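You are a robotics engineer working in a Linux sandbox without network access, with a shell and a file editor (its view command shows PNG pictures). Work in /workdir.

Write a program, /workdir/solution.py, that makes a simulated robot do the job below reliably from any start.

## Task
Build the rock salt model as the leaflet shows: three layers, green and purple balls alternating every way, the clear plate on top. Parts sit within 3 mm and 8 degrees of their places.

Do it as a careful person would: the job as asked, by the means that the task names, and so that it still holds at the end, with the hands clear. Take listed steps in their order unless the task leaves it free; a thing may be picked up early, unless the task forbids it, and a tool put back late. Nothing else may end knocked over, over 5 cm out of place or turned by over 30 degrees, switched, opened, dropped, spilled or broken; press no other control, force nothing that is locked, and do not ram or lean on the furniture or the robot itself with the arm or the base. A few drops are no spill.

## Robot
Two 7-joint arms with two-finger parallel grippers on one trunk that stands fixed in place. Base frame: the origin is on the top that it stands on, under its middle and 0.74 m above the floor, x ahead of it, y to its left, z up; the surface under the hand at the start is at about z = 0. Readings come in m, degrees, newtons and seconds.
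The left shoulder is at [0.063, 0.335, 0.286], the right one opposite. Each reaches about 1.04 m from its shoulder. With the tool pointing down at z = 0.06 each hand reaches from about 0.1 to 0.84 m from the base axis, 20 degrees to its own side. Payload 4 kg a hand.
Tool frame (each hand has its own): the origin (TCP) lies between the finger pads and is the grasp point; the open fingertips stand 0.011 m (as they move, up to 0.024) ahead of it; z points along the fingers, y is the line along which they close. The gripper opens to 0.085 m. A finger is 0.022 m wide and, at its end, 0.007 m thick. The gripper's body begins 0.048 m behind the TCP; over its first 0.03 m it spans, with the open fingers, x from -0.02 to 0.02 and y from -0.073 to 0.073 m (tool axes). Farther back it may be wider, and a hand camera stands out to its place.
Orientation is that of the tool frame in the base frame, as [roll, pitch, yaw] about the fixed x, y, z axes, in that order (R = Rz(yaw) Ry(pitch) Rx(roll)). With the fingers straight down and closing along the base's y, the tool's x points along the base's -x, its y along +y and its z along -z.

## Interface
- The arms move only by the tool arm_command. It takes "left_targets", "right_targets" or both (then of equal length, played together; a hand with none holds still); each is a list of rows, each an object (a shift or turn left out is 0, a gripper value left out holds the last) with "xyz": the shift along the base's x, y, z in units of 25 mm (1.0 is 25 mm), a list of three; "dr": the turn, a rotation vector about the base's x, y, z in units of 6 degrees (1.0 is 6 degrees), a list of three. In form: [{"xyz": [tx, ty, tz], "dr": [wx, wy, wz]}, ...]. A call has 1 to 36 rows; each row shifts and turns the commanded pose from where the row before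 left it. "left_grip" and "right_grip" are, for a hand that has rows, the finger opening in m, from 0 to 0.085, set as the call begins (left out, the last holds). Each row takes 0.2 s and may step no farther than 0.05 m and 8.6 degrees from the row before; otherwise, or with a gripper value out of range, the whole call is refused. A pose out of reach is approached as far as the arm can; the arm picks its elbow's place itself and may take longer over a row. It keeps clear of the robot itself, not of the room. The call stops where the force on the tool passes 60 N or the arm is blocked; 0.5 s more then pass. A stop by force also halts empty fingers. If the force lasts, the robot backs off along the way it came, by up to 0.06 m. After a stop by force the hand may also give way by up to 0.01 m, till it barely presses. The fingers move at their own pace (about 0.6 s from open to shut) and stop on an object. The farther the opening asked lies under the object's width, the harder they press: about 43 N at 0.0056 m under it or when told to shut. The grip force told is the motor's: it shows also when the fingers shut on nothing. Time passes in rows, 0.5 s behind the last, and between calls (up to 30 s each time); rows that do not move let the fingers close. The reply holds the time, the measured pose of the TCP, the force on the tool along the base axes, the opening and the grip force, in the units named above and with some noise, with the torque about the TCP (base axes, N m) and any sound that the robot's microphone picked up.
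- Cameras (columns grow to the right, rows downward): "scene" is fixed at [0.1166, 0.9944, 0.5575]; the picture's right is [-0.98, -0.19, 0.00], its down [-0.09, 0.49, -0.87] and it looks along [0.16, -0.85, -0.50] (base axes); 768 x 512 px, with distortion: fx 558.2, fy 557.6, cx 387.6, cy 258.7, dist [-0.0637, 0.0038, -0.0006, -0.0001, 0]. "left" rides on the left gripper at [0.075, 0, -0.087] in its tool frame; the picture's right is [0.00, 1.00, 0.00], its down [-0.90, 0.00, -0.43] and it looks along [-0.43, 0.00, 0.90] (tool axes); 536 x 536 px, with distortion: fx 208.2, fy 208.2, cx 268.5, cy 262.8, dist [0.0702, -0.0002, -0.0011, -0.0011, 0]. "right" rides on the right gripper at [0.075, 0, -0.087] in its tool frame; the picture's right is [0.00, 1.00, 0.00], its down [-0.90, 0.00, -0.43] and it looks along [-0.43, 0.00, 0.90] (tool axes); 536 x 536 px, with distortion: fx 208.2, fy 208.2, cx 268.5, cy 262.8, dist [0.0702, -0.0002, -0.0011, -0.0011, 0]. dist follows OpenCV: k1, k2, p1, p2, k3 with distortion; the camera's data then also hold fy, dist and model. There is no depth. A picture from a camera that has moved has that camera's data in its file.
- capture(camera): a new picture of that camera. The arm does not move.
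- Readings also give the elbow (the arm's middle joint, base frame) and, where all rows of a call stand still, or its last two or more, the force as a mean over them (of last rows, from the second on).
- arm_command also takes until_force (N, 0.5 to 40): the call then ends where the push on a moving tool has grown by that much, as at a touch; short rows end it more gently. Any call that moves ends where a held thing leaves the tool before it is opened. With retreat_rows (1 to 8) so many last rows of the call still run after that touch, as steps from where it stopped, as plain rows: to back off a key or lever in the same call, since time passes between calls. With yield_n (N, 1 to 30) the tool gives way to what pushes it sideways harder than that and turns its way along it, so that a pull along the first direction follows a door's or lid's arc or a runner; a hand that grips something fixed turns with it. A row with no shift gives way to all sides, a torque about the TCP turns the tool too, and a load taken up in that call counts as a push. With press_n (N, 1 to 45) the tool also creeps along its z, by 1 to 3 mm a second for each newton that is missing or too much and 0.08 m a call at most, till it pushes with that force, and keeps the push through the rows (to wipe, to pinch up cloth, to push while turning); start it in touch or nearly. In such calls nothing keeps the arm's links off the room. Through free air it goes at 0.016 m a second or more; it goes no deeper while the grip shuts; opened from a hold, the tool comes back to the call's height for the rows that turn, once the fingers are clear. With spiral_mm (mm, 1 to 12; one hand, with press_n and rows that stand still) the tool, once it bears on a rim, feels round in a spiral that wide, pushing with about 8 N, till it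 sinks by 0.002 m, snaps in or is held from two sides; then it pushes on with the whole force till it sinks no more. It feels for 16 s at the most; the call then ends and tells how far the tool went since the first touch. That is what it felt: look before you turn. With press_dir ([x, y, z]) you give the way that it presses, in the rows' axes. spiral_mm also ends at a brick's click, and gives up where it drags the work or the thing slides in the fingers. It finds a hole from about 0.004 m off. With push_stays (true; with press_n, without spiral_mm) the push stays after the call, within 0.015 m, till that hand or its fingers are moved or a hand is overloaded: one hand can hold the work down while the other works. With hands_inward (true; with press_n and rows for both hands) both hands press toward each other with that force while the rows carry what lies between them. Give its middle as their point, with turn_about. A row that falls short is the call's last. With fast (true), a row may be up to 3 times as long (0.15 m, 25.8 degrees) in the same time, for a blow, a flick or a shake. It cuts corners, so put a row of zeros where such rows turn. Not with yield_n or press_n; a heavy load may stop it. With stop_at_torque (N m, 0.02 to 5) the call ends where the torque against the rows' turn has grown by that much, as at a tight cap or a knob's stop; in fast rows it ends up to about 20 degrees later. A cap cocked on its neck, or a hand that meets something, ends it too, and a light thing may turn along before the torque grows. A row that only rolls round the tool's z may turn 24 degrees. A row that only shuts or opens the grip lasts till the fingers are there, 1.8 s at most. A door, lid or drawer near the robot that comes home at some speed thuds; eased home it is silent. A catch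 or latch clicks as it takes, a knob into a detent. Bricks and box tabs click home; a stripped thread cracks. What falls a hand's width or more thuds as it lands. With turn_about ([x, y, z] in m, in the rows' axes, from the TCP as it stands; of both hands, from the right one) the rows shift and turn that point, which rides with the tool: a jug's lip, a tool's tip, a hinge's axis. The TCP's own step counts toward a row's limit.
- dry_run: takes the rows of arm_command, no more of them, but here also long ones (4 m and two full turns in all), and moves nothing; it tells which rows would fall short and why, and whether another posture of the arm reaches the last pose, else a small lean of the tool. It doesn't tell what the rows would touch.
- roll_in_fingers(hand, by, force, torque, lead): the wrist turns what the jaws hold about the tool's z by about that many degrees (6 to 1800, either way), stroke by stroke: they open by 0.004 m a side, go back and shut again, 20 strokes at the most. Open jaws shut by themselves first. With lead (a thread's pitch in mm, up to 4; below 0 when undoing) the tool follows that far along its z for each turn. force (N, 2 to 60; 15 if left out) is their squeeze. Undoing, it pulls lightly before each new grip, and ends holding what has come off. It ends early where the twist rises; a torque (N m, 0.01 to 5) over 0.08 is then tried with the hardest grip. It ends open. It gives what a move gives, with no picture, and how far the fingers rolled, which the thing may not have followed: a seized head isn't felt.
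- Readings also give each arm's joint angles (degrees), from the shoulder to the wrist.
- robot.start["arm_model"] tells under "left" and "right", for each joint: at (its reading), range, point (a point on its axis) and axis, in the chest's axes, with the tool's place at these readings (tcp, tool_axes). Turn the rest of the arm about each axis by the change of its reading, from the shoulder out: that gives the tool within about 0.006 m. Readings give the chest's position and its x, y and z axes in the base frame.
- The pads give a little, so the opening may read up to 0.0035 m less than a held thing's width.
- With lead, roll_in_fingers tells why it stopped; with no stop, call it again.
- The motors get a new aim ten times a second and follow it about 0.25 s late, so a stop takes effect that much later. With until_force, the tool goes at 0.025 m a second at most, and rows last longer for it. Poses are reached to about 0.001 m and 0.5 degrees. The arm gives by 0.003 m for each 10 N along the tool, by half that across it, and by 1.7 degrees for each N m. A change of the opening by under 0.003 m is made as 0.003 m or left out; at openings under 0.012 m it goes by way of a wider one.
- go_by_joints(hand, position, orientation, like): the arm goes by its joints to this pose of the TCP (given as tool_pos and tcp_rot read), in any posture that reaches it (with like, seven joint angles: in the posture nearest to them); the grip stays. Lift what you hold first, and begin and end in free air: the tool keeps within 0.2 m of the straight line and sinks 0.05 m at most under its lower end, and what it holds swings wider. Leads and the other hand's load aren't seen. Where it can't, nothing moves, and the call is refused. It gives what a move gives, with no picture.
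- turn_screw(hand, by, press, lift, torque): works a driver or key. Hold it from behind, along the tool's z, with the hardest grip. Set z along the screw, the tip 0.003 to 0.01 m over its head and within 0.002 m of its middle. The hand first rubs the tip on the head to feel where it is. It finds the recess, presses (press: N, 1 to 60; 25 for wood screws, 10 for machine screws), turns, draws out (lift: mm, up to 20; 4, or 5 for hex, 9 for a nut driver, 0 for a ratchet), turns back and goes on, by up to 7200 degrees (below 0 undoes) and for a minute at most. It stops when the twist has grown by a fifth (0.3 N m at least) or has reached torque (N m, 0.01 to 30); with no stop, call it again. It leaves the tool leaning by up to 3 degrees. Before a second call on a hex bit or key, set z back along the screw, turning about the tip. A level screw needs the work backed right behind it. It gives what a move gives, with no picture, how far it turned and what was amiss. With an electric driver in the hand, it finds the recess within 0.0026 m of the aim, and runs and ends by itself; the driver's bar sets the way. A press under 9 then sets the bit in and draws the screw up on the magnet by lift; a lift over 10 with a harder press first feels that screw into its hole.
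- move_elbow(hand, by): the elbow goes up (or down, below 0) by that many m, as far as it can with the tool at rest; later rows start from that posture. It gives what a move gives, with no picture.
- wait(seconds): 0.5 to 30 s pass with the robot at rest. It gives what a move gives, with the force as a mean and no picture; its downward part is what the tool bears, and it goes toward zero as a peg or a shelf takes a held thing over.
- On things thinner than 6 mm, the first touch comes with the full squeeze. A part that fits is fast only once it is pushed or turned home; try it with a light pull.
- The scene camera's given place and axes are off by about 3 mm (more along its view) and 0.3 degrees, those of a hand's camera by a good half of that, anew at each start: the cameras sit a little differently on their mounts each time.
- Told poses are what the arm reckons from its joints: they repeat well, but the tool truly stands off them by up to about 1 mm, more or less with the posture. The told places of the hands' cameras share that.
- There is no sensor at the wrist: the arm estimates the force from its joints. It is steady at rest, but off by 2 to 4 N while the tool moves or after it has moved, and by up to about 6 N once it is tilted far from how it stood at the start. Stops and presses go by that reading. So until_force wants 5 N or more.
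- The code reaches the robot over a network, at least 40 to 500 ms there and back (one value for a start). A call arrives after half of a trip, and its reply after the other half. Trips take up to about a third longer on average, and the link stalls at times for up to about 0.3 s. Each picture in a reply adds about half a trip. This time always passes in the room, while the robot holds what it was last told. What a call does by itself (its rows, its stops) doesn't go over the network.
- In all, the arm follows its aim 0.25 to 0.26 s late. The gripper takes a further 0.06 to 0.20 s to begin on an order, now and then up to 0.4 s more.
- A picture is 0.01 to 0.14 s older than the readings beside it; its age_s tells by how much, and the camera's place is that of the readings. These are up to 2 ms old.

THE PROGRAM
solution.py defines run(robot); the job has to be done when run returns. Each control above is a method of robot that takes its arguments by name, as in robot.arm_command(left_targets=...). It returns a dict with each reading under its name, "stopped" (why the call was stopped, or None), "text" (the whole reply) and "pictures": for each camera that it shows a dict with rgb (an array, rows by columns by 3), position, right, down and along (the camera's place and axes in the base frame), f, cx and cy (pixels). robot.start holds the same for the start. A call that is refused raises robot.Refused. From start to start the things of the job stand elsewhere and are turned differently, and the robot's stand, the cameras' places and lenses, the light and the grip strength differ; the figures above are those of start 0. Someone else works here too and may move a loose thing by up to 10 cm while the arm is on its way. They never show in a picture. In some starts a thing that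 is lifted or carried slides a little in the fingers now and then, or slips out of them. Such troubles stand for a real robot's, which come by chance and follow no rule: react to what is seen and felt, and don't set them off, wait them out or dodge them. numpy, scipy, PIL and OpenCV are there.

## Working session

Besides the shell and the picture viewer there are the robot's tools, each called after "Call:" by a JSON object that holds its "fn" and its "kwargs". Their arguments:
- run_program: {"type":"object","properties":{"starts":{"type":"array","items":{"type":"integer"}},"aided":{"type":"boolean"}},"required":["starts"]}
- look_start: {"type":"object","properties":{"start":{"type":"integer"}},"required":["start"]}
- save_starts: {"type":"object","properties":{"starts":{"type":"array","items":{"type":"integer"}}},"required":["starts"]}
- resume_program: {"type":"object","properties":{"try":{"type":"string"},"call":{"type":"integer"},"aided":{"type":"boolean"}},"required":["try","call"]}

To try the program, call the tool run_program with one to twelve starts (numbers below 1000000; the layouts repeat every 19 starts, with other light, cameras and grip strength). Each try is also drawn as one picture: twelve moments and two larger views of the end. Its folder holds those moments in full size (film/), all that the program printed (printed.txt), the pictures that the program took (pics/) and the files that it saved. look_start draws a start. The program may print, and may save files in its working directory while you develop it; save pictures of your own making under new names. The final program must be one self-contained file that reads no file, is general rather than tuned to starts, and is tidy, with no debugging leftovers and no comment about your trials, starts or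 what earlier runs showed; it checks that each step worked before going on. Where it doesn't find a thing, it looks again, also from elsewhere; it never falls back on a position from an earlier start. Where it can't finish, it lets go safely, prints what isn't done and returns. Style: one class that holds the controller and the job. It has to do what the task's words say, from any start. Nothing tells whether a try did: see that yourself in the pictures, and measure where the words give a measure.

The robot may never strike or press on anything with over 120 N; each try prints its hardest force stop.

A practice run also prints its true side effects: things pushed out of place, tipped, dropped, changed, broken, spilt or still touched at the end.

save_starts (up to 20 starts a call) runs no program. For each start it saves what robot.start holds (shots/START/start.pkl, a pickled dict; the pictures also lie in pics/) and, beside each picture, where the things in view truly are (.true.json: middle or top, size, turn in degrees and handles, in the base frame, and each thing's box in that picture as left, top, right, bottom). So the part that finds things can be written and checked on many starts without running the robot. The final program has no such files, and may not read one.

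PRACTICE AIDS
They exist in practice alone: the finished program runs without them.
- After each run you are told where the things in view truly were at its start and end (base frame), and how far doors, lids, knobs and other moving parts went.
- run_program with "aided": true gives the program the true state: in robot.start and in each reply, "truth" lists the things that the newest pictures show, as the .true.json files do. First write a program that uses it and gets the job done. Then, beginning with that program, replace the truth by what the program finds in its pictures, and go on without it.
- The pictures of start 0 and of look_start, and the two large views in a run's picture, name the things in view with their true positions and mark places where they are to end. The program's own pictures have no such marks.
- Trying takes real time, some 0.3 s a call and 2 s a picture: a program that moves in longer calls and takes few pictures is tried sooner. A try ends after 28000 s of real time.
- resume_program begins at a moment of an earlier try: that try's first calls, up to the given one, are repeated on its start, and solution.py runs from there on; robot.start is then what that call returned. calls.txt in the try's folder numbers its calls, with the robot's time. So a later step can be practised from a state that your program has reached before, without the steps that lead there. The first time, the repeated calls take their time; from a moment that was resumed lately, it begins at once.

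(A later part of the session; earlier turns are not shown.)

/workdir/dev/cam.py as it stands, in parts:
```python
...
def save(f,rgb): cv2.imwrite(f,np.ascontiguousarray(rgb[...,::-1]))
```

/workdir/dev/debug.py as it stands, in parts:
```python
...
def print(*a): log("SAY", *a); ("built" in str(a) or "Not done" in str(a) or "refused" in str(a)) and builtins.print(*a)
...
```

Call:
{"fn": "run_program", "kwargs": {"starts": [221,222,223,224,225,226,227,233,234,235]}}

```text
start 221: the program ran to its end; ended at 793 s after 425 calls; force stops 0; side effects: none; picture: runs/035_start221/film.png
truly, at the start (base frame, m): lattice base middle [0.456, 0.029, 0.083], turned -114.0 degrees; green chloride ball middle [0.46, 0.212, 0.022], turned 133.0 degrees; purple sodium ball middle [0.232, -0.176, 0.022], turned 179.0 degrees; green chloride ball middle [0.258, -0.229, 0.022], turned 93.0 degrees; purple sodium ball middle [0.426, -0.233, 0.022], turned -107.0 degrees; purple sodium ball middle [0.408, -0.156, 0.022], turned -87.0 degrees; green chloride ball middle [0.325, -0.14, 0.034], turned 19.0 degrees; purple sodium ball middle [0.299, 0.378, 0.022], turned 17.0 degrees; green chloride ball middle [0.289, 0.146, 0.022], turned -171.0 degrees; green chloride ball middle [0.237, 0.143, 0.022], turned 93.0 degrees; purple sodium ball middle [0.23, 0.012, 0.022], turned -178.0 degrees; green chloride ball middle [0.245, 0.351, 0.022], turned 35.0 degrees; purple sodium ball middle [0.223, 0.101, 0.022], turned 87.0 degrees; top plate middle [0.205, -0.327, 0.014], turned -133.0 degrees; peg board middle [0.345, -0.18, 0.014], turned -90.0 degrees; peg board middle [0.342, 0.249, 0.014], turned -87.0 degrees
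truly, at the end (base frame, m): lattice base middle [0.456, 0.029, 0.083], turned -114.0 degrees; green chloride ball middle [0.427, 0.017, 0.086], turned -42.0 degrees; purple sodium ball middle [0.427, 0.017, 0.042], turned 104.0 degrees; green chloride ball middle [0.444, 0.058, 0.042], turned -2.0 degrees; purple sodium ball middle [0.467, -0.001, 0.086], turned -12.0 degrees; purple sodium ball middle [0.485, 0.04, 0.13], turned -83.0 degrees; green chloride ball middle [0.468, 0.0, 0.042], turned -118.0 degrees; purple sodium ball middle [0.427, 0.017, 0.13], turned 173.0 degrees; green chloride ball middle [0.485, 0.041, 0.086], turned 128.0 degrees; green chloride ball middle [0.445, 0.058, 0.13], turned 142.0 degrees; purple sodium ball middle [0.485, 0.041, 0.042], turned 115.0 degrees; green chloride ball middle [0.468, 0.0, 0.13], turned -46.0 degrees; purple sodium ball middle [0.444, 0.058, 0.086], turned -105.0 degrees; top plate middle [0.456, 0.029, 0.165], turned 156.0 degrees
green: in place
purple: in place
green: in place
purple: in place
green: in place
purple: in place
purple: in place
green: in place
purple: in place
green: in place
purple: in place
green: in place
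plate: in place
The model is built.

start 222: the program ran to its end; ended at 788 s after 410 calls; force stops 0; side effects: none; picture: runs/035_start222/film.png
truly, at the start (base frame, m): lattice base middle [0.287, 0.008, 0.083], turned 84.0 degrees; green chloride ball middle [0.166, -0.133, 0.022], turned -115.0 degrees; purple sodium ball middle [0.398, -0.073, 0.022], turned -172.0 degrees; green chloride ball middle [0.389, -0.15, 0.016], turned 87.0 degrees; purple sodium ball middle [0.371, -0.288, 0.022], turned -12.0 degrees; purple sodium ball middle [0.243, -0.335, 0.022], turned 165.0 degrees; green chloride ball middle [0.283, -0.11, 0.022], turned -30.0 degrees; purple sodium ball middle [0.171, 0.139, 0.022], turned 14.0 degrees; green chloride ball middle [0.388, 0.135, 0.022], turned -132.0 degrees; green chloride ball middle [0.222, 0.202, 0.022], turned 97.0 degrees; purple sodium ball middle [0.386, 0.076, 0.022], turned -10.0 degrees; green chloride ball middle [0.375, 0.279, 0.022], turned 9.0 degrees; purple sodium ball middle [0.218, 0.149, 0.022], turned -91.0 degrees; top plate middle [0.416, -0.384, 0.014], turned 174.0 degrees; leaflet middle [0.625, -0.1, 0.133], turned -93.0 degrees; peg board middle [0.295, -0.24, 0.014], turned -84.0 degrees
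truly, at the end (base frame, m): lattice base middle [0.287, 0.008, 0.083], turned 84.0 degrees; green chloride ball middle [0.263, -0.012, 0.086], turned 77.0 degrees; purple sodium ball middle [0.266, 0.032, 0.086], turned 37.0 degrees; green chloride ball middle [0.267, 0.032, 0.13], turned 25.0 degrees; purple sodium ball middle [0.31, 0.028, 0.13], turned 42.0 degrees; purple sodium ball middle [0.263, -0.012, 0.13], turned -116.0 degrees; green chloride ball middle [0.311, 0.028, 0.086], turned 23.0 degrees; purple sodium ball middle [0.311, 0.028, 0.042], turned -84.0 degrees; green chloride ball middle [0.267, 0.032, 0.042], turned 48.0 degrees; green chloride ball middle [0.306, -0.015, 0.042], turned 55.0 degrees; purple sodium ball middle [0.263, -0.011, 0.042], turned 98.0 degrees; green chloride ball middle [0.307, -0.016, 0.13], turned 92.0 degrees; purple sodium ball middle [0.306, -0.016, 0.086], turned 38.0 degrees; top plate middle [0.287, 0.009, 0.165], turned -95.0 degrees
green: in place
purple: in place
purple: in place
green: in place
purple: in place
purple: in place
green: in place
green: in place
green: in place
purple: in place
purple: in place
green: not held
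green: in place
plate: in place
The model is built.

start 223: the program ran to its end; ended at 641 s after 328 calls; force stops 0; side effects: none; picture: runs/035_start223/film.png
truly, at the start (base frame, m): lattice base middle [0.291, 0.049, 0.083], turned 84.0 degrees; green chloride ball middle [0.168, -0.365, 0.022], turned 79.0 degrees; purple sodium ball middle [0.336, -0.321, 0.022], turned -17.0 degrees; green chloride ball middle [0.123, -0.142, 0.022], turned 128.0 degrees; purple sodium ball middle [0.253, -0.138, 0.034], turned -147.0 degrees; purple sodium ball middle [0.237, -0.181, 0.034], turned 102.0 degrees; green chloride ball middle [0.153, 0.057, 0.022], turned 55.0 degrees; purple sodium ball middle [0.256, 0.366, 0.022], turned 66.0 degrees; green chloride ball middle [0.354, 0.21, 0.022], turned -169.0 degrees; green chloride ball middle [0.151, -0.078, 0.022], turned 88.0 degrees; purple sodium ball middle [0.342, 0.287, 0.022], turned -79.0 degrees; green chloride ball middle [0.172, -0.01, 0.022], turned 151.0 degrees; purple sodium ball middle [0.14, 0.196, 0.022], turned 54.0 degrees; top plate middle [0.365, -0.247, 0.014], turned -104.0 degrees; leaflet middle [0.559, 0.079, 0.133], turned -97.0 degrees; peg board middle [0.245, -0.18, 0.014], turned -90.0 degrees
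truly, at the end (base frame, m): lattice base middle [0.291, 0.049, 0.083], turned 84.0 degrees; green chloride ball middle [0.271, 0.074, 0.13], turned -154.0 degrees; purple sodium ball middle [0.271, 0.074, 0.086], turned -55.0 degrees; green chloride ball middle [0.266, 0.03, 0.086], turned 29.0 degrees; purple sodium ball middle [0.266, 0.029, 0.042], turned 46.0 degrees; purple sodium ball middle [0.311, 0.025, 0.086], turned -145.0 degrees; green chloride ball middle [0.31, 0.025, 0.042], turned -124.0 degrees; purple sodium ball middle [0.267, 0.029, 0.13], turned -88.0 degrees; green chloride ball middle [0.271, 0.073, 0.042], turned 29.0 degrees; green chloride ball middle [0.315, 0.069, 0.086], turned -93.0 degrees; purple sodium ball middle [0.315, 0.069, 0.042], turned -15.0 degrees; green chloride ball middle [0.31, 0.025, 0.13], turned 55.0 degrees; purple sodium ball middle [0.315, 0.069, 0.13], turned 135.0 degrees; top plate middle [0.291, 0.048, 0.165], turned 84.0 degrees
green: in place
green: in place
purple: in place
purple: in place
purple: in place
green: in place
green: in place
purple: in place
green: in place
purple: in place
purple: in place
green: in place
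plate: in place
The model is built.

start 224: the program ran to its end; ended at 686 s after 376 calls; force stops 0; side effects: none; picture: runs/035_start224/film.png
truly, at the start (base frame, m): lattice base middle [0.33, 0.126, 0.083], turned 96.0 degrees; green chloride ball middle [0.172, 0.042, 0.022], turned -99.0 degrees; purple sodium ball middle [0.263, -0.24, 0.022], turned 133.0 degrees; green chloride ball middle [0.204, -0.278, 0.022], turned -23.0 degrees; purple sodium ball middle [0.214, 0.182, 0.022], turned 128.0 degrees; purple sodium ball middle [0.26, -0.07, 0.034], turned 30.0 degrees; green chloride ball middle [0.378, -0.219, 0.022], turned 0.0 degrees; purple sodium ball middle [0.276, 0.483, 0.022], turned 112.0 degrees; green chloride ball middle [0.219, 0.128, 0.022], turned -169.0 degrees; green chloride ball middle [0.193, 0.271, 0.022], turned 39.0 degrees; purple sodium ball middle [0.356, 0.359, 0.022], turned -105.0 degrees; green chloride ball middle [0.39, 0.277, 0.022], turned -64.0 degrees; purple sodium ball middle [0.218, 0.389, 0.022], turned -41.0 degrees; top plate middle [0.353, -0.298, 0.014], turned -159.0 degrees; peg board middle [0.295, 0.34, 0.014], turned -90.0 degrees; leaflet middle [0.545, 0.02, 0.133], turned -83.0 degrees
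truly, at the end (base frame, m): lattice base middle [0.324, 0.059, 0.083], turned 99.0 degrees; green chloride ball middle [0.35, 0.041, 0.042], turned 157.0 degrees; purple sodium ball middle [0.35, 0.041, 0.086], turned 51.0 degrees; green chloride ball middle [0.35, 0.041, 0.13], turned -93.0 degrees; purple sodium ball middle [0.343, 0.085, 0.042], turned 41.0 degrees; purple sodium ball middle [0.306, 0.034, 0.042], turned 99.0 degrees; green chloride ball middle [0.342, 0.085, 0.086], turned -6.0 degrees; purple sodium ball middle [0.299, 0.078, 0.086], turned 173.0 degrees; green chloride ball middle [0.299, 0.077, 0.042], turned 43.0 degrees; green chloride ball middle [0.299, 0.078, 0.13], turned -144.0 degrees; purple sodium ball middle [0.305, 0.034, 0.13], turned 128.0 degrees; green chloride ball middle [0.306, 0.035, 0.086], turned -160.0 degrees; purple sodium ball middle [0.343, 0.085, 0.13], turned 8.0 degrees; top plate middle [0.325, 0.06, 0.165], turned -81.0 degrees; collection rack middle [0.355, -0.805, 0.042], turned -90.0 degrees; peg board middle [0.295, 0.34, 0.014], turned -90.0 degrees
green: in place
purple: in place
green: in place
purple: in place
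green: in place
purple: in place
green: in place
purple: in place
green: in place
purple: in place
green: in place
purple: in place
plate: in place
The model is built.

start 225: the program ran to its end; ended at 807 s after 376 calls; force stops 0; side effects: none; picture: runs/035_start225/film.png
truly, at the start (base frame, m): lattice base middle [0.384, -0.049, 0.083], turned -73.0 degrees; green chloride ball middle [0.427, -0.256, 0.022], turned 105.0 degrees; purple sodium ball middle [0.38, -0.468, 0.022], turned 117.0 degrees; green chloride ball middle [0.223, -0.114, 0.022], turned -81.0 degrees; purple sodium ball middle [0.326, -0.173, 0.022], turned -16.0 degrees; purple sodium ball middle [0.428, -0.324, 0.022], turned 70.0 degrees; green chloride ball middle [0.341, -0.326, 0.034], turned -46.0 degrees; purple sodium ball middle [0.257, 0.208, 0.022], turned -90.0 degrees; green chloride ball middle [0.31, 0.183, 0.034], turned 115.0 degrees; green chloride ball middle [0.446, 0.124, 0.022], turned 134.0 degrees; purple sodium ball middle [0.357, 0.267, 0.022], turned -160.0 degrees; green chloride ball middle [0.421, 0.219, 0.022], turned -139.0 degrees; purple sodium ball middle [0.228, 0.116, 0.022], turned -127.0 degrees; top plate middle [0.147, -0.446, 0.014], turned 24.0 degrees; leaflet middle [0.589, -0.168, 0.133], turned -91.0 degrees; peg board middle [0.345, -0.28, 0.014], turned -90.0 degrees
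truly, at the end (base frame, m): lattice base middle [0.384, -0.049, 0.083], turned -73.0 degrees; green chloride ball middle [0.369, -0.076, 0.086], turned -178.0 degrees; purple sodium ball middle [0.399, -0.022, 0.042], turned -155.0 degrees; green chloride ball middle [0.412, -0.064, 0.042], turned -163.0 degrees; purple sodium ball middle [0.369, -0.076, 0.042], turned -60.0 degrees; purple sodium ball middle [0.369, -0.076, 0.13], turned -167.0 degrees; green chloride ball middle [0.411, -0.064, 0.13], turned -104.0 degrees; purple sodium ball middle [0.412, -0.064, 0.086], turned 92.0 degrees; green chloride ball middle [0.399, -0.021, 0.086], turned 115.0 degrees; green chloride ball middle [0.357, -0.034, 0.042], turned -128.0 degrees; purple sodium ball middle [0.399, -0.021, 0.13], turned 109.0 degrees; green chloride ball middle [0.357, -0.034, 0.13], turned -17.0 degrees; purple sodium ball middle [0.356, -0.034, 0.086], turned -41.0 degrees; top plate middle [0.385, -0.049, 0.165], turned -74.0 degrees; peg board middle [0.345, -0.28, 0.014], turned -90.0 degrees
green: in place
purple: in place
green: in place
purple: in place
green: in place
purple: in place
purple: in place
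green: in place
green: in place
purple: in place
purple: in place
green: in place
plate: in place
The model is built.

start 226: the program ran to its end; ended at 680 s after 359 calls; force stops 0; side effects: none; picture: runs/035_start226/film.png
truly, at the start (base frame, m): lattice base middle [0.315, 0.137, 0.083], turned -167.0 degrees; green chloride ball middle [0.419, -0.074, 0.022], turned 96.0 degrees; purple sodium ball middle [0.276, -0.227, 0.022], turned -131.0 degrees; green chloride ball middle [0.441, -0.13, 0.022], turned 155.0 degrees; purple sodium ball middle [0.319, -0.267, 0.022], turned 93.0 degrees; purple sodium ball middle [0.247, -0.175, 0.022], turned -107.0 degrees; green chloride ball middle [0.274, -0.306, 0.022], turned -97.0 degrees; purple sodium ball middle [0.368, 0.399, 0.034], turned -179.0 degrees; green chloride ball middle [0.372, 0.329, 0.034], turned -62.0 degrees; green chloride ball middle [0.461, 0.085, 0.022], turned -60.0 degrees; purple sodium ball middle [0.472, 0.382, 0.022], turned 94.0 degrees; green chloride ball middle [0.347, 0.475, 0.022], turned -133.0 degrees; purple sodium ball middle [0.266, 0.28, 0.022], turned 40.0 degrees; top plate middle [0.473, -0.225, 0.014], turned 59.0 degrees; peg board middle [0.345, -0.103, 0.014], turned -89.0 degrees; leaflet middle [0.644, 0.051, 0.133], turned -91.0 degrees
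truly, at the end (base frame, m): lattice base middle [0.315, 0.137, 0.083], turned -167.0 degrees; green chloride ball middle [0.341, 0.121, 0.086], turned 67.0 degrees; purple sodium ball middle [0.331, 0.163, 0.086], turned 38.0 degrees; green chloride ball middle [0.299, 0.111, 0.042], turned 68.0 degrees; purple sodium ball middle [0.342, 0.121, 0.13], turned 94.0 degrees; purple sodium ball middle [0.299, 0.111, 0.086], turned 168.0 degrees; green chloride ball middle [0.332, 0.164, 0.13], turned -11.0 degrees; purple sodium ball middle [0.289, 0.154, 0.13], turned 179.0 degrees; green chloride ball middle [0.289, 0.154, 0.086], turned -133.0 degrees; green chloride ball middle [0.332, 0.164, 0.042], turned 59.0 degrees; purple sodium ball middle [0.341, 0.121, 0.042], turned 41.0 degrees; green chloride ball middle [0.299, 0.111, 0.13], turned 43.0 degrees; purple sodium ball middle [0.289, 0.154, 0.042], turned 156.0 degrees; top plate middle [0.315, 0.138, 0.165], turned 103.0 degrees; collection rack middle [0.405, -0.805, 0.042], turned -90.0 degrees; peg board middle [0.386, 0.328, 0.014], turned -87.0 degrees
green: in place
purple: in place
green: in place
purple: in place
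green: in place
purple: in place
purple: in place
green: in place
purple: in place
green: in place
purple: in place
green: in place
plate: in place
The model is built.

start 227: the program ran to its end; ended at 601 s after 326 calls; force stops 0; side effects: none; picture: runs/035_start227/film.png
truly, at the start (base frame, m): lattice base middle [0.279, -0.056, 0.083], turned -88.0 degrees; green chloride ball middle [0.206, 0.051, 0.022], turned 167.0 degrees; purple sodium ball middle [0.174, -0.353, 0.022], turned -34.0 degrees; green chloride ball middle [0.372, -0.322, 0.022], turned 98.0 degrees; purple sodium ball middle [0.319, -0.359, 0.022], turned -145.0 degrees; purple sodium ball middle [0.396, -0.214, 0.022], turned -73.0 degrees; green chloride ball middle [0.21, -0.172, 0.022], turned -117.0 degrees; purple sodium ball middle [0.165, -0.026, 0.022], turned 65.0 degrees; green chloride ball middle [0.411, -0.055, 0.022], turned -104.0 degrees; green chloride ball middle [0.204, 0.167, 0.022], turned 105.0 degrees; purple sodium ball middle [0.39, 0.301, 0.022], turned 130.0 degrees; green chloride ball middle [0.394, 0.251, 0.022], turned 58.0 degrees; purple sodium ball middle [0.273, 0.325, 0.022], turned 81.0 degrees; top plate middle [0.226, -0.479, 0.014], turned 49.0 degrees; leaflet middle [0.576, -0.138, 0.133], turned -93.0 degrees; peg board middle [0.295, 0.19, 0.014], turned -90.0 degrees
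truly, at the end (base frame, m): lattice base middle [0.279, -0.056, 0.083], turned -88.0 degrees; green chloride ball middle [0.3, -0.033, 0.086], turned -120.0 degrees; purple sodium ball middle [0.258, -0.078, 0.13], turned -78.0 degrees; purple sodium ball middle [0.3, -0.033, 0.13], turned -68.0 degrees; purple sodium ball middle [0.258, -0.079, 0.042], turned -159.0 degrees; green chloride ball middle [0.257, -0.035, 0.042], turned 23.0 degrees; purple sodium ball middle [0.3, -0.033, 0.042], turned 145.0 degrees; green chloride ball middle [0.301, -0.076, 0.042], turned 148.0 degrees; green chloride ball middle [0.256, -0.035, 0.13], turned -87.0 degrees; purple sodium ball middle [0.302, -0.077, 0.086], turned -137.0 degrees; green chloride ball middle [0.257, -0.079, 0.086], turned -115.0 degrees; purple sodium ball middle [0.256, -0.034, 0.086], turned -165.0 degrees; top plate middle [0.28, -0.055, 0.165], turned 92.0 degrees
green: in place
purple: in place
green: in place
purple: in place
green: in place
purple: in place
green: in place
purple: in place
green: in place
green: in place
purple: in place
purple: in place
plate: in place
The model is built.

start 233: the program ran to its end; ended at 807 s after 373 calls; force stops 0; side effects: none; picture: runs/035_start233/film.png
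truly, at the start (base frame, m): lattice base middle [0.339, 0.141, 0.083], turned -87.0 degrees; green chloride ball middle [0.137, 0.134, 0.022], turned -22.0 degrees; purple sodium ball middle [0.361, -0.06, 0.022], turned 26.0 degrees; green chloride ball middle [0.229, -0.037, 0.034], turned -42.0 degrees; purple sodium ball middle [0.275, -0.255, 0.022], turned 164.0 degrees; purple sodium ball middle [0.353, 0.014, 0.022], turned 25.0 degrees; green chloride ball middle [0.204, 0.074, 0.022], turned -167.0 degrees; purple sodium ball middle [0.345, 0.36, 0.022], turned -161.0 degrees; green chloride ball middle [0.137, 0.474, 0.022], turned 79.0 degrees; green chloride ball middle [0.154, 0.363, 0.022], turned -118.0 degrees; purple sodium ball middle [0.136, 0.212, 0.022], turned -14.0 degrees; green chloride ball middle [0.321, 0.259, 0.022], turned -119.0 degrees; purple sodium ball middle [0.214, 0.225, 0.022], turned 54.0 degrees; top plate middle [0.137, -0.187, 0.014], turned 73.0 degrees; leaflet middle [0.563, 0.108, 0.133], turned -83.0 degrees; peg board middle [0.245, -0.03, 0.014], turned -90.0 degrees
truly, at the end (base frame, m): lattice base middle [0.339, 0.141, 0.083], turned -87.0 degrees; green chloride ball middle [0.363, 0.12, 0.042], turned 141.0 degrees; purple sodium ball middle [0.316, 0.162, 0.086], turned 127.0 degrees; green chloride ball middle [0.318, 0.118, 0.086], turned -126.0 degrees; purple sodium ball middle [0.363, 0.12, 0.086], turned 94.0 degrees; purple sodium ball middle [0.319, 0.117, 0.042], turned 139.0 degrees; green chloride ball middle [0.359, 0.164, 0.086], turned 157.0 degrees; purple sodium ball middle [0.319, 0.118, 0.13], turned 96.0 degrees; green chloride ball middle [0.363, 0.12, 0.13], turned 3.0 degrees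; green chloride ball middle [0.316, 0.162, 0.13], turned 69.0 degrees; purple sodium ball middle [0.36, 0.165, 0.13], turned 62.0 degrees; green chloride ball middle [0.316, 0.162, 0.042], turned -27.0 degrees; purple sodium ball middle [0.36, 0.164, 0.042], turned 162.0 degrees; top plate middle [0.34, 0.141, 0.165], turned -87.0 degrees; collection rack middle [0.305, -0.755, 0.042], turned -90.0 degrees; peg board middle [0.245, 0.39, 0.014], turned -90.0 degrees
purple: in place
green: in place
green: in place
purple: in place
green: in place
purple: in place
green: in place
purple: in place
purple: in place
purple: in place
green: in place
green: in place
plate: in place
The model is built.

start 234: the program ran to its end; ended at 682 s after 332 calls; force stops 0; side effects: none; picture: runs/035_start234/film.png
truly, at the start (base frame, m): lattice base middle [0.271, 0.167, 0.083], turned 131.0 degrees; green chloride ball middle [0.196, -0.064, 0.022], turned 1.0 degrees; purple sodium ball middle [0.216, -0.266, 0.022], turned -93.0 degrees; green chloride ball middle [0.249, 0.03, 0.034], turned -179.0 degrees; purple sodium ball middle [0.396, 0.028, 0.022], turned -177.0 degrees; purple sodium ball middle [0.408, 0.319, 0.022], turned -75.0 degrees; green chloride ball middle [0.379, -0.073, 0.022], turned -107.0 degrees; purple sodium ball middle [0.379, 0.488, 0.022], turned -158.0 degrees; green chloride ball middle [0.4, 0.083, 0.022], turned 11.0 degrees; green chloride ball middle [0.277, 0.522, 0.022], turned 14.0 degrees; purple sodium ball middle [0.296, 0.415, 0.034], turned -19.0 degrees; green chloride ball middle [0.408, 0.24, 0.022], turned -154.0 degrees; purple sodium ball middle [0.422, 0.361, 0.022], turned 132.0 degrees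; top plate middle [0.253, -0.193, 0.014], turned 10.0 degrees; leaflet middle [0.562, 0.264, 0.133], turned -91.0 degrees; peg board middle [0.293, -0.043, 0.014], turned -91.0 degrees
truly, at the end (base frame, m): lattice base middle [0.271, 0.167, 0.083], turned 131.0 degrees; green chloride ball middle [0.273, 0.197, 0.086], turned -174.0 degrees; purple sodium ball middle [0.273, 0.198, 0.13], turned 111.0 degrees; green chloride ball middle [0.302, 0.165, 0.042], turned 69.0 degrees; purple sodium ball middle [0.273, 0.197, 0.042], turned 94.0 degrees; purple sodium ball middle [0.239, 0.169, 0.086], turned 99.0 degrees; green chloride ball middle [0.269, 0.136, 0.086], turned -45.0 degrees; purple sodium ball middle [0.268, 0.136, 0.042], turned 69.0 degrees; green chloride ball middle [0.239, 0.169, 0.042], turned -105.0 degrees; green chloride ball middle [0.24, 0.169, 0.13], turned -168.0 degrees; purple sodium ball middle [0.269, 0.136, 0.13], turned -124.0 degrees; green chloride ball middle [0.302, 0.164, 0.13], turned -8.0 degrees; purple sodium ball middle [0.302, 0.165, 0.086], turned 45.0 degrees; top plate middle [0.271, 0.166, 0.165], turned -139.0 degrees; collection rack middle [0.355, -0.755, 0.042], turned -90.0 degrees; peg board middle [0.234, 0.387, 0.014], turned -117.0 degrees
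green: in place
purple: in place
green: in place
purple: in place
green: in place
green: in place
purple: in place
purple: in place
green: in place
purple: in place
green: in place
purple: in place
plate: in place
The model is built.

start 235: the program ran to its end; ended at 765 s after 406 calls; force stops 0; side effects: none; picture: runs/035_start235/film.png
truly, at the start (base frame, m): lattice base middle [0.255, 0.18, 0.083], turned -90.0 degrees; green chloride ball middle [0.346, -0.082, 0.022], turned 82.0 degrees; purple sodium ball middle [0.164, 0.118, 0.022], turned -167.0 degrees; green chloride ball middle [0.149, 0.169, 0.022], turned 73.0 degrees; purple sodium ball middle [0.201, -0.27, 0.022], turned -59.0 degrees; purple sodium ball middle [0.146, 0.284, 0.022], turned 108.0 degrees; green chloride ball middle [0.338, -0.186, 0.022], turned -22.0 degrees; purple sodium ball middle [0.215, 0.283, 0.022], turned 8.0 degrees; green chloride ball middle [0.356, 0.142, 0.022], turned -165.0 degrees; green chloride ball middle [0.223, 0.434, 0.034], turned -49.0 degrees; purple sodium ball middle [0.166, 0.525, 0.022], turned -12.0 degrees; green chloride ball middle [0.361, 0.436, 0.022], turned -110.0 degrees; purple sodium ball middle [0.275, 0.527, 0.022], turned -54.0 degrees; top plate middle [0.121, 0.022, 0.014], turned 102.0 degrees; leaflet middle [0.546, 0.055, 0.133], turned -99.0 degrees; peg board middle [0.283, 0.005, 0.014], turned -95.0 degrees
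truly, at the end (base frame, m): lattice base middle [0.255, 0.18, 0.083], turned -90.0 degrees; green chloride ball middle [0.277, 0.202, 0.086], turned -29.0 degrees; purple sodium ball middle [0.277, 0.202, 0.042], turned 70.0 degrees; green chloride ball middle [0.277, 0.159, 0.042], turned 56.0 degrees; purple sodium ball middle [0.277, 0.201, 0.13], turned -35.0 degrees; purple sodium ball middle [0.233, 0.157, 0.13], turned -41.0 degrees; green chloride ball middle [0.233, 0.158, 0.086], turned -26.0 degrees; purple sodium ball middle [0.233, 0.158, 0.042], turned -157.0 degrees; green chloride ball middle [0.233, 0.202, 0.042], turned 14.0 degrees; green chloride ball middle [0.233, 0.202, 0.13], turned -75.0 degrees; purple sodium ball middle [0.233, 0.202, 0.086], turned 17.0 degrees; green chloride ball middle [0.277, 0.157, 0.13], turned 155.0 degrees; purple sodium ball middle [0.277, 0.158, 0.086], turned -92.0 degrees; top plate middle [0.255, 0.179, 0.165], turned -180.0 degrees; collection rack middle [0.305, -0.755, 0.042], turned -90.0 degrees; peg board middle [0.259, 0.407, 0.014], turned -92.0 degrees
green: in place
green: in place
purple: in place
purple: in place
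green: in place
green: in place
purple: in place
purple: in place
green: in place
purple: in place
green: in place
purple: in place
plate: in place
The model is built.
```

```bash
cd /workdir && cat > /tmp/chk35.py <<'EOF'
import numpy as np
D = {
221:((0.456,0.029,-114),"g .427 .017 .086;p .427 .017 .042;g .444 .058 .042;p .467 -.001 .086;p .485 .04 .13;g .468 0 .042;p .427 .017 .13;g .485 .041 .086;g .445 .058 .13;p .485 .041 .042;g .468 0 .13;p .444 .058 .086",(0.456,0.029,.165,156)),
222:((0.287,0.008,84),"g .263 -.012 .086;p .266 .032 .086;g .267 .032 .13;p .31 .028 .13;p .263 -.012 .13;g .311 .028 .086;p .311 .028 .042;g .267 .032 .042;g .306 -.015 .042;p .263 -.011 .042;g .307 -.016 .13;p .306 -.016 .086",(0.287,0.009,.165,-95)),
223:((0.291,0.049,84),"g .271 .074 .13;p .271 .074 .086;g .266 .03 .086;p .266 .029 .042;p .311 .025 .086;g .31 .025 .042;p .267 .029 .13;g .271 .073 .042;g .315 .069 .086;p .315 .069 .042;g .31 .025 .13;p .315 .069 .13",(0.291,0.048,.165,84)),
224:((0.324,0.059,99),"g .35 .041 .042;p .35 .041 .086;g .35 .041 .13;p .343 .085 .042;p .306 .034 .042;g .342 .085 .086;p .299 .078 .086;g .299 .077 .042;g .299 .078 .13;p .305 .034 .13;g .306 .035 .086;p .343 .085 .13",(0.325,0.06,.165,-81)),
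225:((0.384,-0.049,-73),"g .369 -.076 .086;p .399 -.022 .042;g .412 -.064 .042;p .369 -.076 .042;p .369 -.076 .13;g .411 -.064 .13;p .412 -.064 .086;g .399 -.021 .086;g .357 -.034 .042;p .399 -.021 .13;g .357 -.034 .13;p .356 -.034 .086",(0.385,-0.049,.165,-74)),
226:((0.315,0.137,-167),"g .341 .121 .086;p .331 .163 .086;g .299 .111 .042;p .342 .121 .13;p .299 .111 .086;g .332 .164 .13;p .289 .154 .13;g .289 .154 .086;g .332 .164 .042;p .341 .121 .042;g .299 .111 .13;p .289 .154 .042",(0.315,0.138,.165,103)),
227:((0.279,-0.056,-88),"g .3 -.033 .086;p .258 -.078 .13;p .3 -.033 .13;p .258 -.079 .042;g .257 -.035 .042;p .3 -.033 .042;g .301 -.076 .042;g .256 -.035 .13;p .302 -.077 .086;g .257 -.079 .086;p .256 -.034 .086",(0.28,-0.055,.165,92)),
233:((0.339,0.141,-87),"g .363 .12 .042;p .316 .162 .086;g .318 .118 .086;p .363 .12 .086;p .319 .117 .042;g .359 .164 .086;p .319 .118 .13;g .363 .12 .13;g .316 .162 .13;p .36 .165 .13;g .316 .162 .042;p .36 .164 .042",(0.34,0.141,.165,-87)),
234:((0.271,0.167,131),"g .273 .197 .086;p .273 .198 .13;g .302 .165 .042;p .273 .197 .042;p .239 .169 .086;g .269 .136 .086;p .268 .136 .042;g .239 .169 .042;g .24 .169 .13;p .269 .136 .13;g .302 .164 .13;p .302 .165 .086",(0.271,0.166,.165,-139)),
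235:((0.255,0.18,-90),"g .277 .202 .086;p .277 .202 .042;g .277 .159 .042;p .277 .201 .13;p .233 .157 .13;g .233 .158 .086;p .233 .158 .042;g .233 .202 .042;g .233 .202 .13;p .233 .202 .086;g .277 .157 .13;p .277 .158 .086",(0.255,0.179,.165,-180)),
}
for s,(b,t,pl) in D.items():
    a=np.radians(b[2]);R=np.array([[np.cos(a),-np.sin(a)],[np.sin(a),np.cos(a)]])
    cells={};worst=0
    for e in t.split(';'):
        c,*v=e.split();v=np.array(v,float)
        u=R.T@(v[:2]-b[:2]);i=(u>0).astype(int);k=round((v[2]-.042)/.044)
        worst=max(worst,np.linalg.norm(np.r_[u-(i-.5)*.044,v[2]-.042-.044*k]))
        cells[(*i,k)]=c
    par={(sum(k)%2,c) for k,c in cells.items()}
    miss=[(i,j,k) for i in (0,1) for j in (0,1) for k in range(3) if (i,j,k) not in cells]
    print(s,len(cells),'alternating',len(par)==2,'worst mm %.1f'%(worst*1e3),'plate mm %.1f'%(1e3*np.hypot(pl[0]-b[0],pl[1]-b[1])),'deg',(pl[3]-b[2]+45)%90-45,'unlisted',miss)
EOF
python3 /tmp/chk35.py; ls runs/035_start224 runs/035_start224/film runs/035_start227/film; head -40 runs/035_start224/calls.txt | cut -c1-170
```

```text
221 12 alternating True worst mm 1.0 plate mm 0.0 deg 0 unlisted []
222 12 alternating True worst mm 1.4 plate mm 1.0 deg 1 unlisted []
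223 12 alternating True worst mm 1.0 plate mm 1.0 deg 0 unlisted []
224 12 alternating True worst mm 1.2 plate mm 1.4 deg 0 unlisted []
225 12 alternating True worst mm 0.7 plate mm 1.0 deg -1 unlisted []
226 12 alternating True worst mm 0.8 plate mm 1.0 deg 0 unlisted []
227 11 alternating True worst mm 1.4 plate mm 1.4 deg 0 unlisted [(1, 1, 2)]
233 12 alternating True worst mm 1.2 plate mm 1.0 deg 0 unlisted []
234 12 alternating True worst mm 1.1 plate mm 1.0 deg 0 unlisted []
235 12 alternating True worst mm 1.0 plate mm 1.0 deg 0 unlisted []
runs/035_start224:
calls.txt
film
film.png
pics
printed.txt
solution.py

runs/035_start224/film:
00_0s.png
01_36s.png
02_73s.png
03_98s.png
04_128s.png
05_164s.png
06_220s.png
07_277s.png
08_344s.png
09_425s.png
10_561s.png
11_686s.png

runs/035_start227/film:
00_0s.png
01_35s.png
02_69s.png
03_99s.png
04_125s.png
05_158s.png
06_197s.png
07_247s.png
08_307s.png
09_405s.png
10_508s.png
11_601s.png
1 7.8 s arm_command
2 9.2 s arm_command
3 17.0 s arm_command
4 20.6 s arm_command
5 20.6 s capture
6 25.5 s arm_command
7 25.6 s capture
8 30.1 s arm_command
9 30.2 s capture
10 35.8 s arm_command
11 39.4 s arm_command
12 39.5 s capture
13 44.4 s arm_command
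14 44.5 s capture
15 48.9 s arm_command
16 49.0 s capture
17 57.5 s arm_command
18 57.6 s capture
19 62.7 s arm_command
20 62.8 s capture
21 68.1 s arm_command
22 68.2 s capture
23 73.3 s arm_command
24 81.2 s arm_command
25 82.2 s arm_command
26 82.3 s capture
27 87.4 s arm_command
28 87.5 s capture
29 92.6 s arm_command
30 92.7 s capture
31 98.0 s arm_command
32 98.1 s capture
33 100.6 s arm_command
34 100.7 s capture
35 101.7 s arm_command
36 105.3 s arm_command
37 105.4 s capture
38 106.5 s arm_command
39 108.7 s arm_command
40 109.7 s arm_command
```

View /workdir/runs/035_start224/film.png

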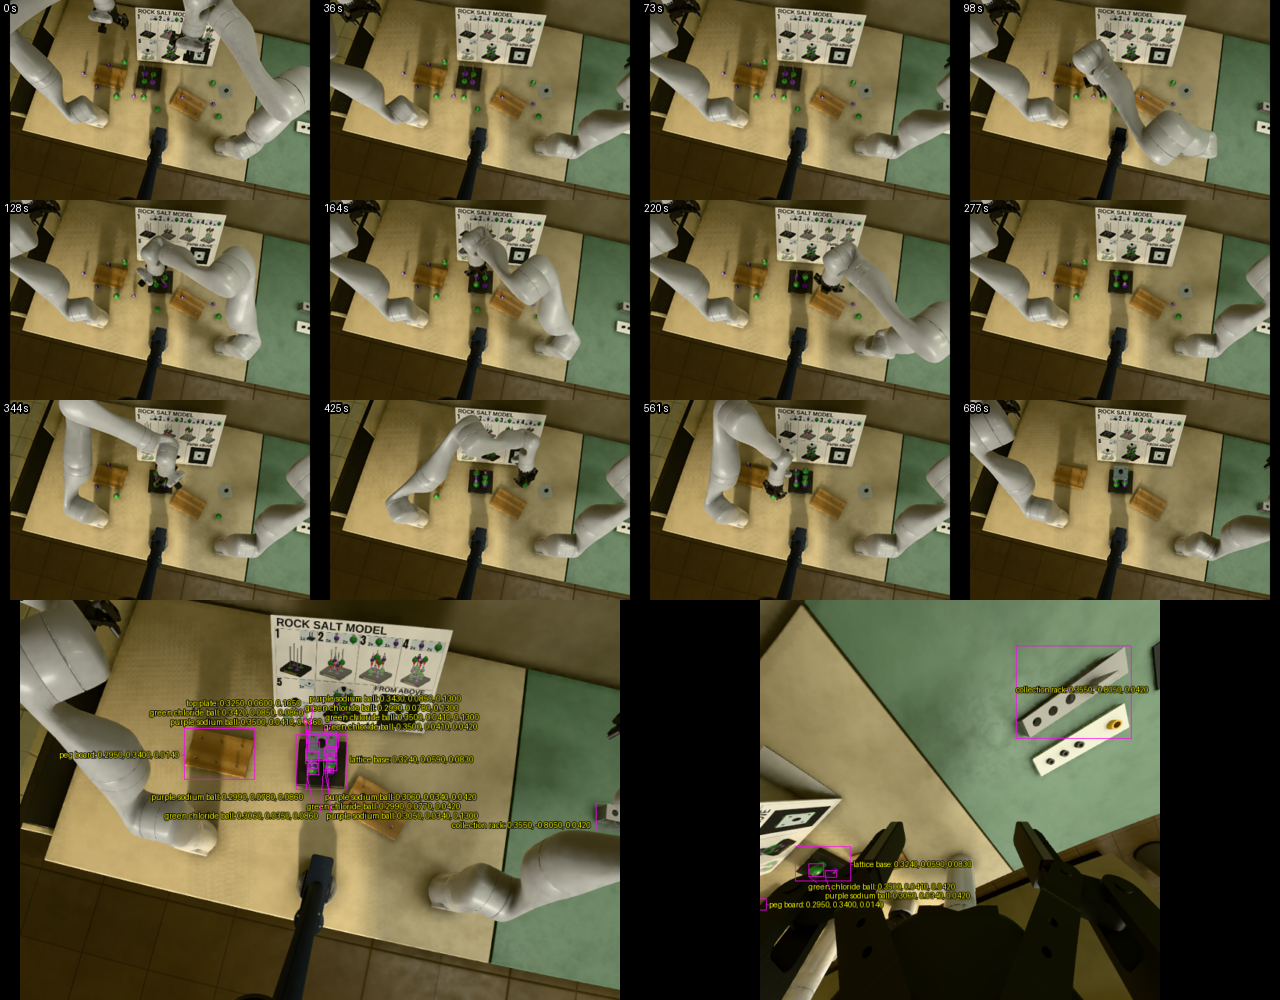

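View /workdir/runs/035_start227/film.png

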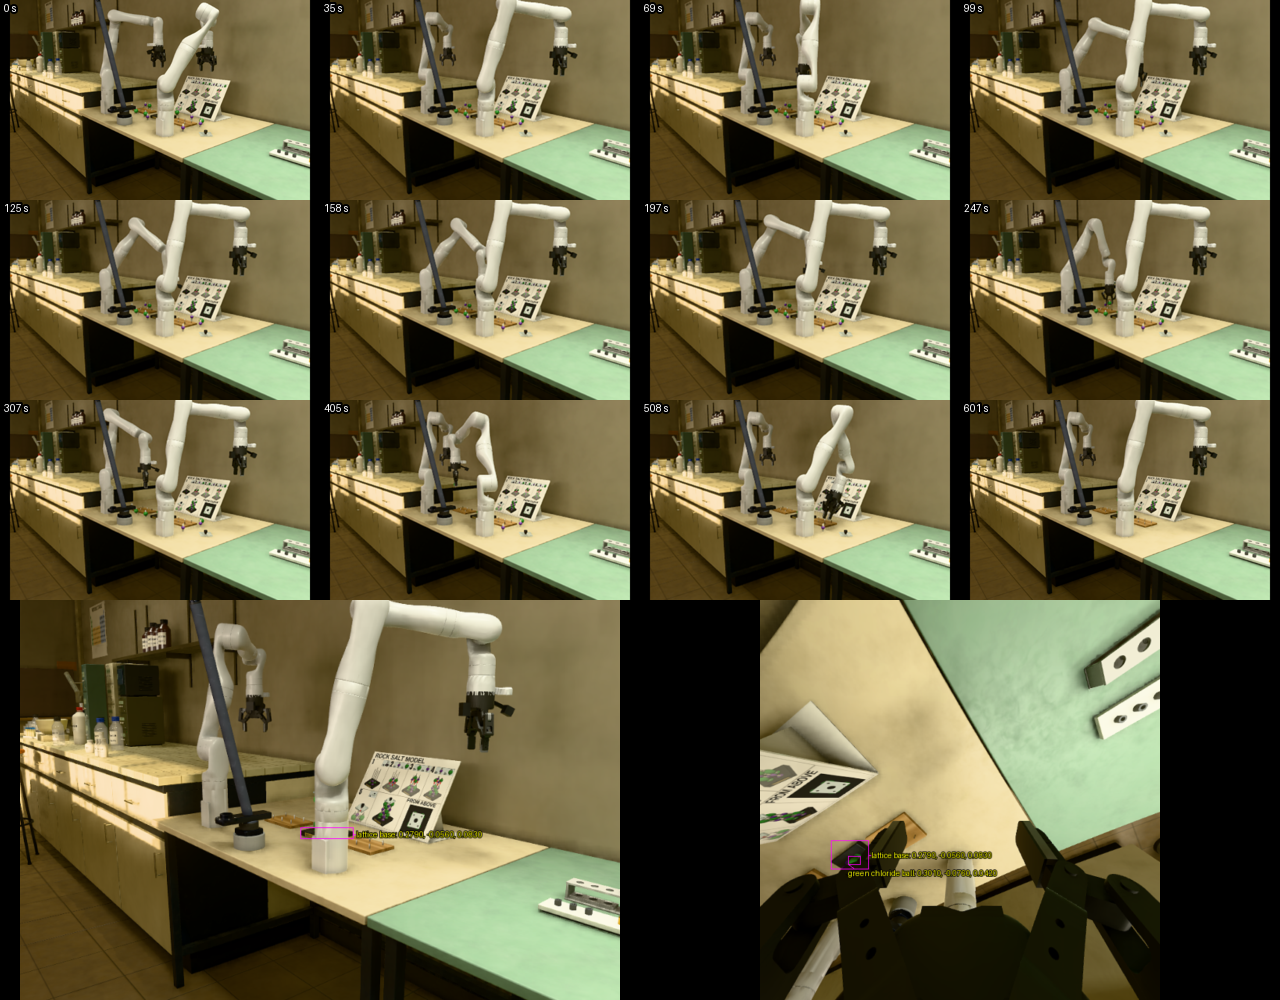

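View /workdir/runs/035_start222/film.png

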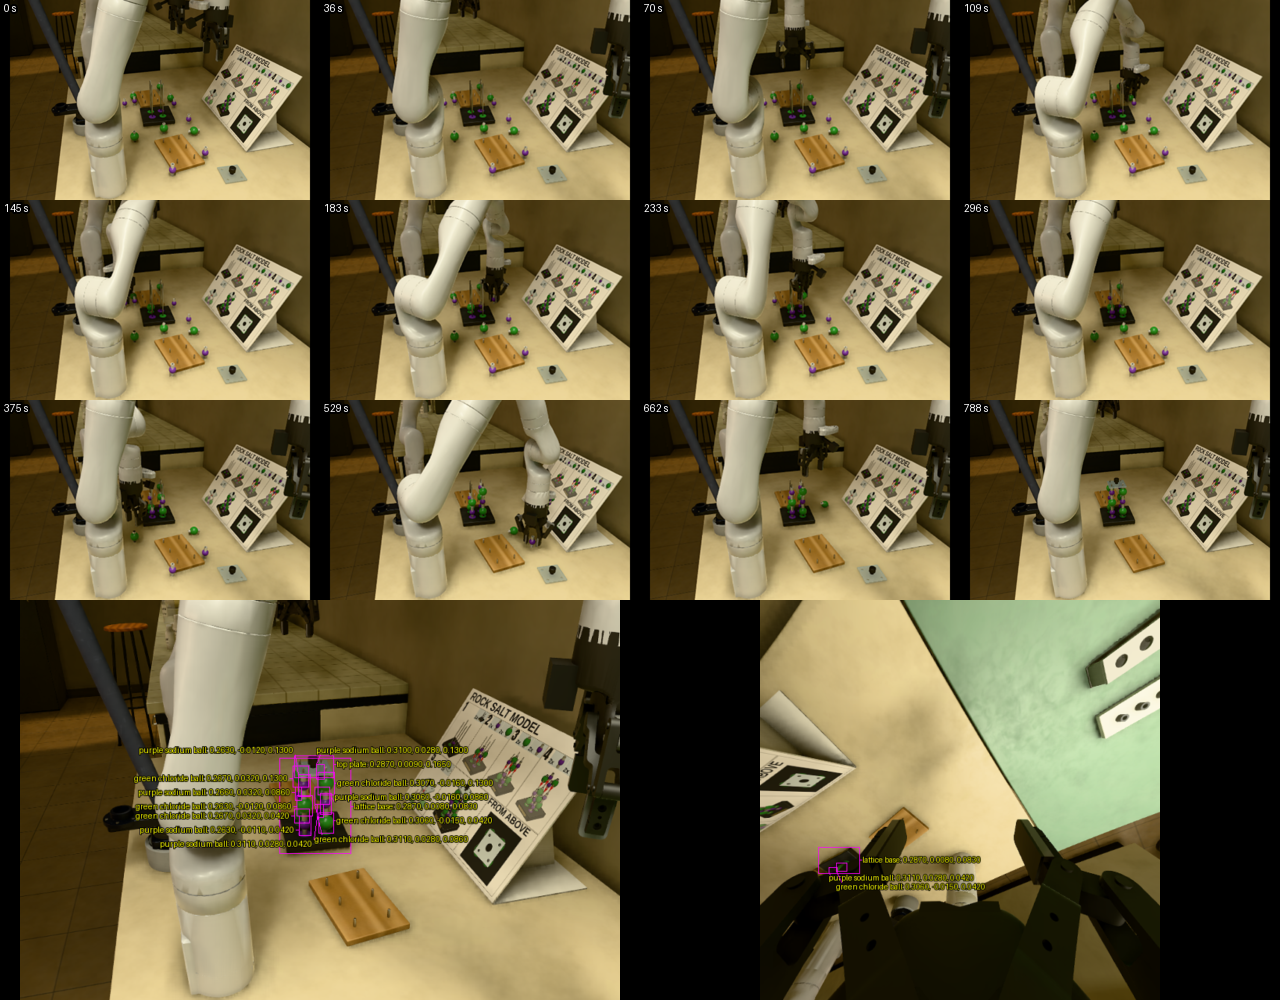

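```bash
cd /workdir && ls runs/035_start227/pics | grep png | tail -14; echo; ls runs/035_start224/pics | grep png | sed -n 10,34p; sed -n 28,62p runs/035_start224/calls.txt | tr '\n' ';'
python3 - <<'EOF'
import glob,json
from PIL import Image, ImageDraw
fs=sorted(glob.glob('/workdir/runs/035_start227/pics/*.png'))[-6:]
W=Image.new('RGB',(536*3,536*2))
for i,f in enumerate(fs):
    im=Image.open(f).convert('RGB').resize((536,536));ImageDraw.Draw(im).text((4,4),f.split('/')[-1],fill=(255,0,0));W.paste(im,(536*(i%3),536*(i//3)))
W.save('/tmp/end227.png')
EOF
```

```text
313_right.png
319_right.png
329_right.png
331_right.png
334_right.png
340_right.png
343_right.png
349_right.png
351_right.png
353_right.png
356_right.png
361_right.png
364_right.png
370_right.png

024_left.png
027_left.png
030_left.png
036_right.png
039_right.png
042_right.png
045_right.png
047_right.png
051_right.png
059_right.png
061_right.png
065_right.png
070_right.png
073_right.png
075_right.png
079_right.png
086_right.png
089_right.png
095_right.png
098_right.png
100_right.png
103_right.png
110_right.png
114_right.png
119_right.png
28 87.5 s capture;29 92.6 s arm_command;30 92.7 s capture;31 98.0 s arm_command;32 98.1 s capture;33 100.6 s arm_command;34 100.7 s capture;35 101.7 s arm_command;36 105.3 s arm_command;37 105.4 s capture;38 106.5 s arm_command;39 108.7 s arm_command;40 109.7 s arm_command;41 111.5 s arm_command;42 119.3 s arm_command;43 119.4 s capture;44 121.2 s arm_command;45 121.3 s capture;46 122.6 s arm_command;47 127.8 s arm_command;48 127.8 s capture;49 129.6 s arm_command;50 130.8 s arm_command;51 132.0 s arm_command;52 133.6 s arm_command;53 133.6 s capture;54 137.2 s arm_command;55 137.3 s capture;56 139.9 s arm_command;57 140.0 s capture;58 141.0 s arm_command;59 144.6 s arm_command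;60 144.7 s capture;61 145.8 s arm_command;62 148.2 s arm_command;
```

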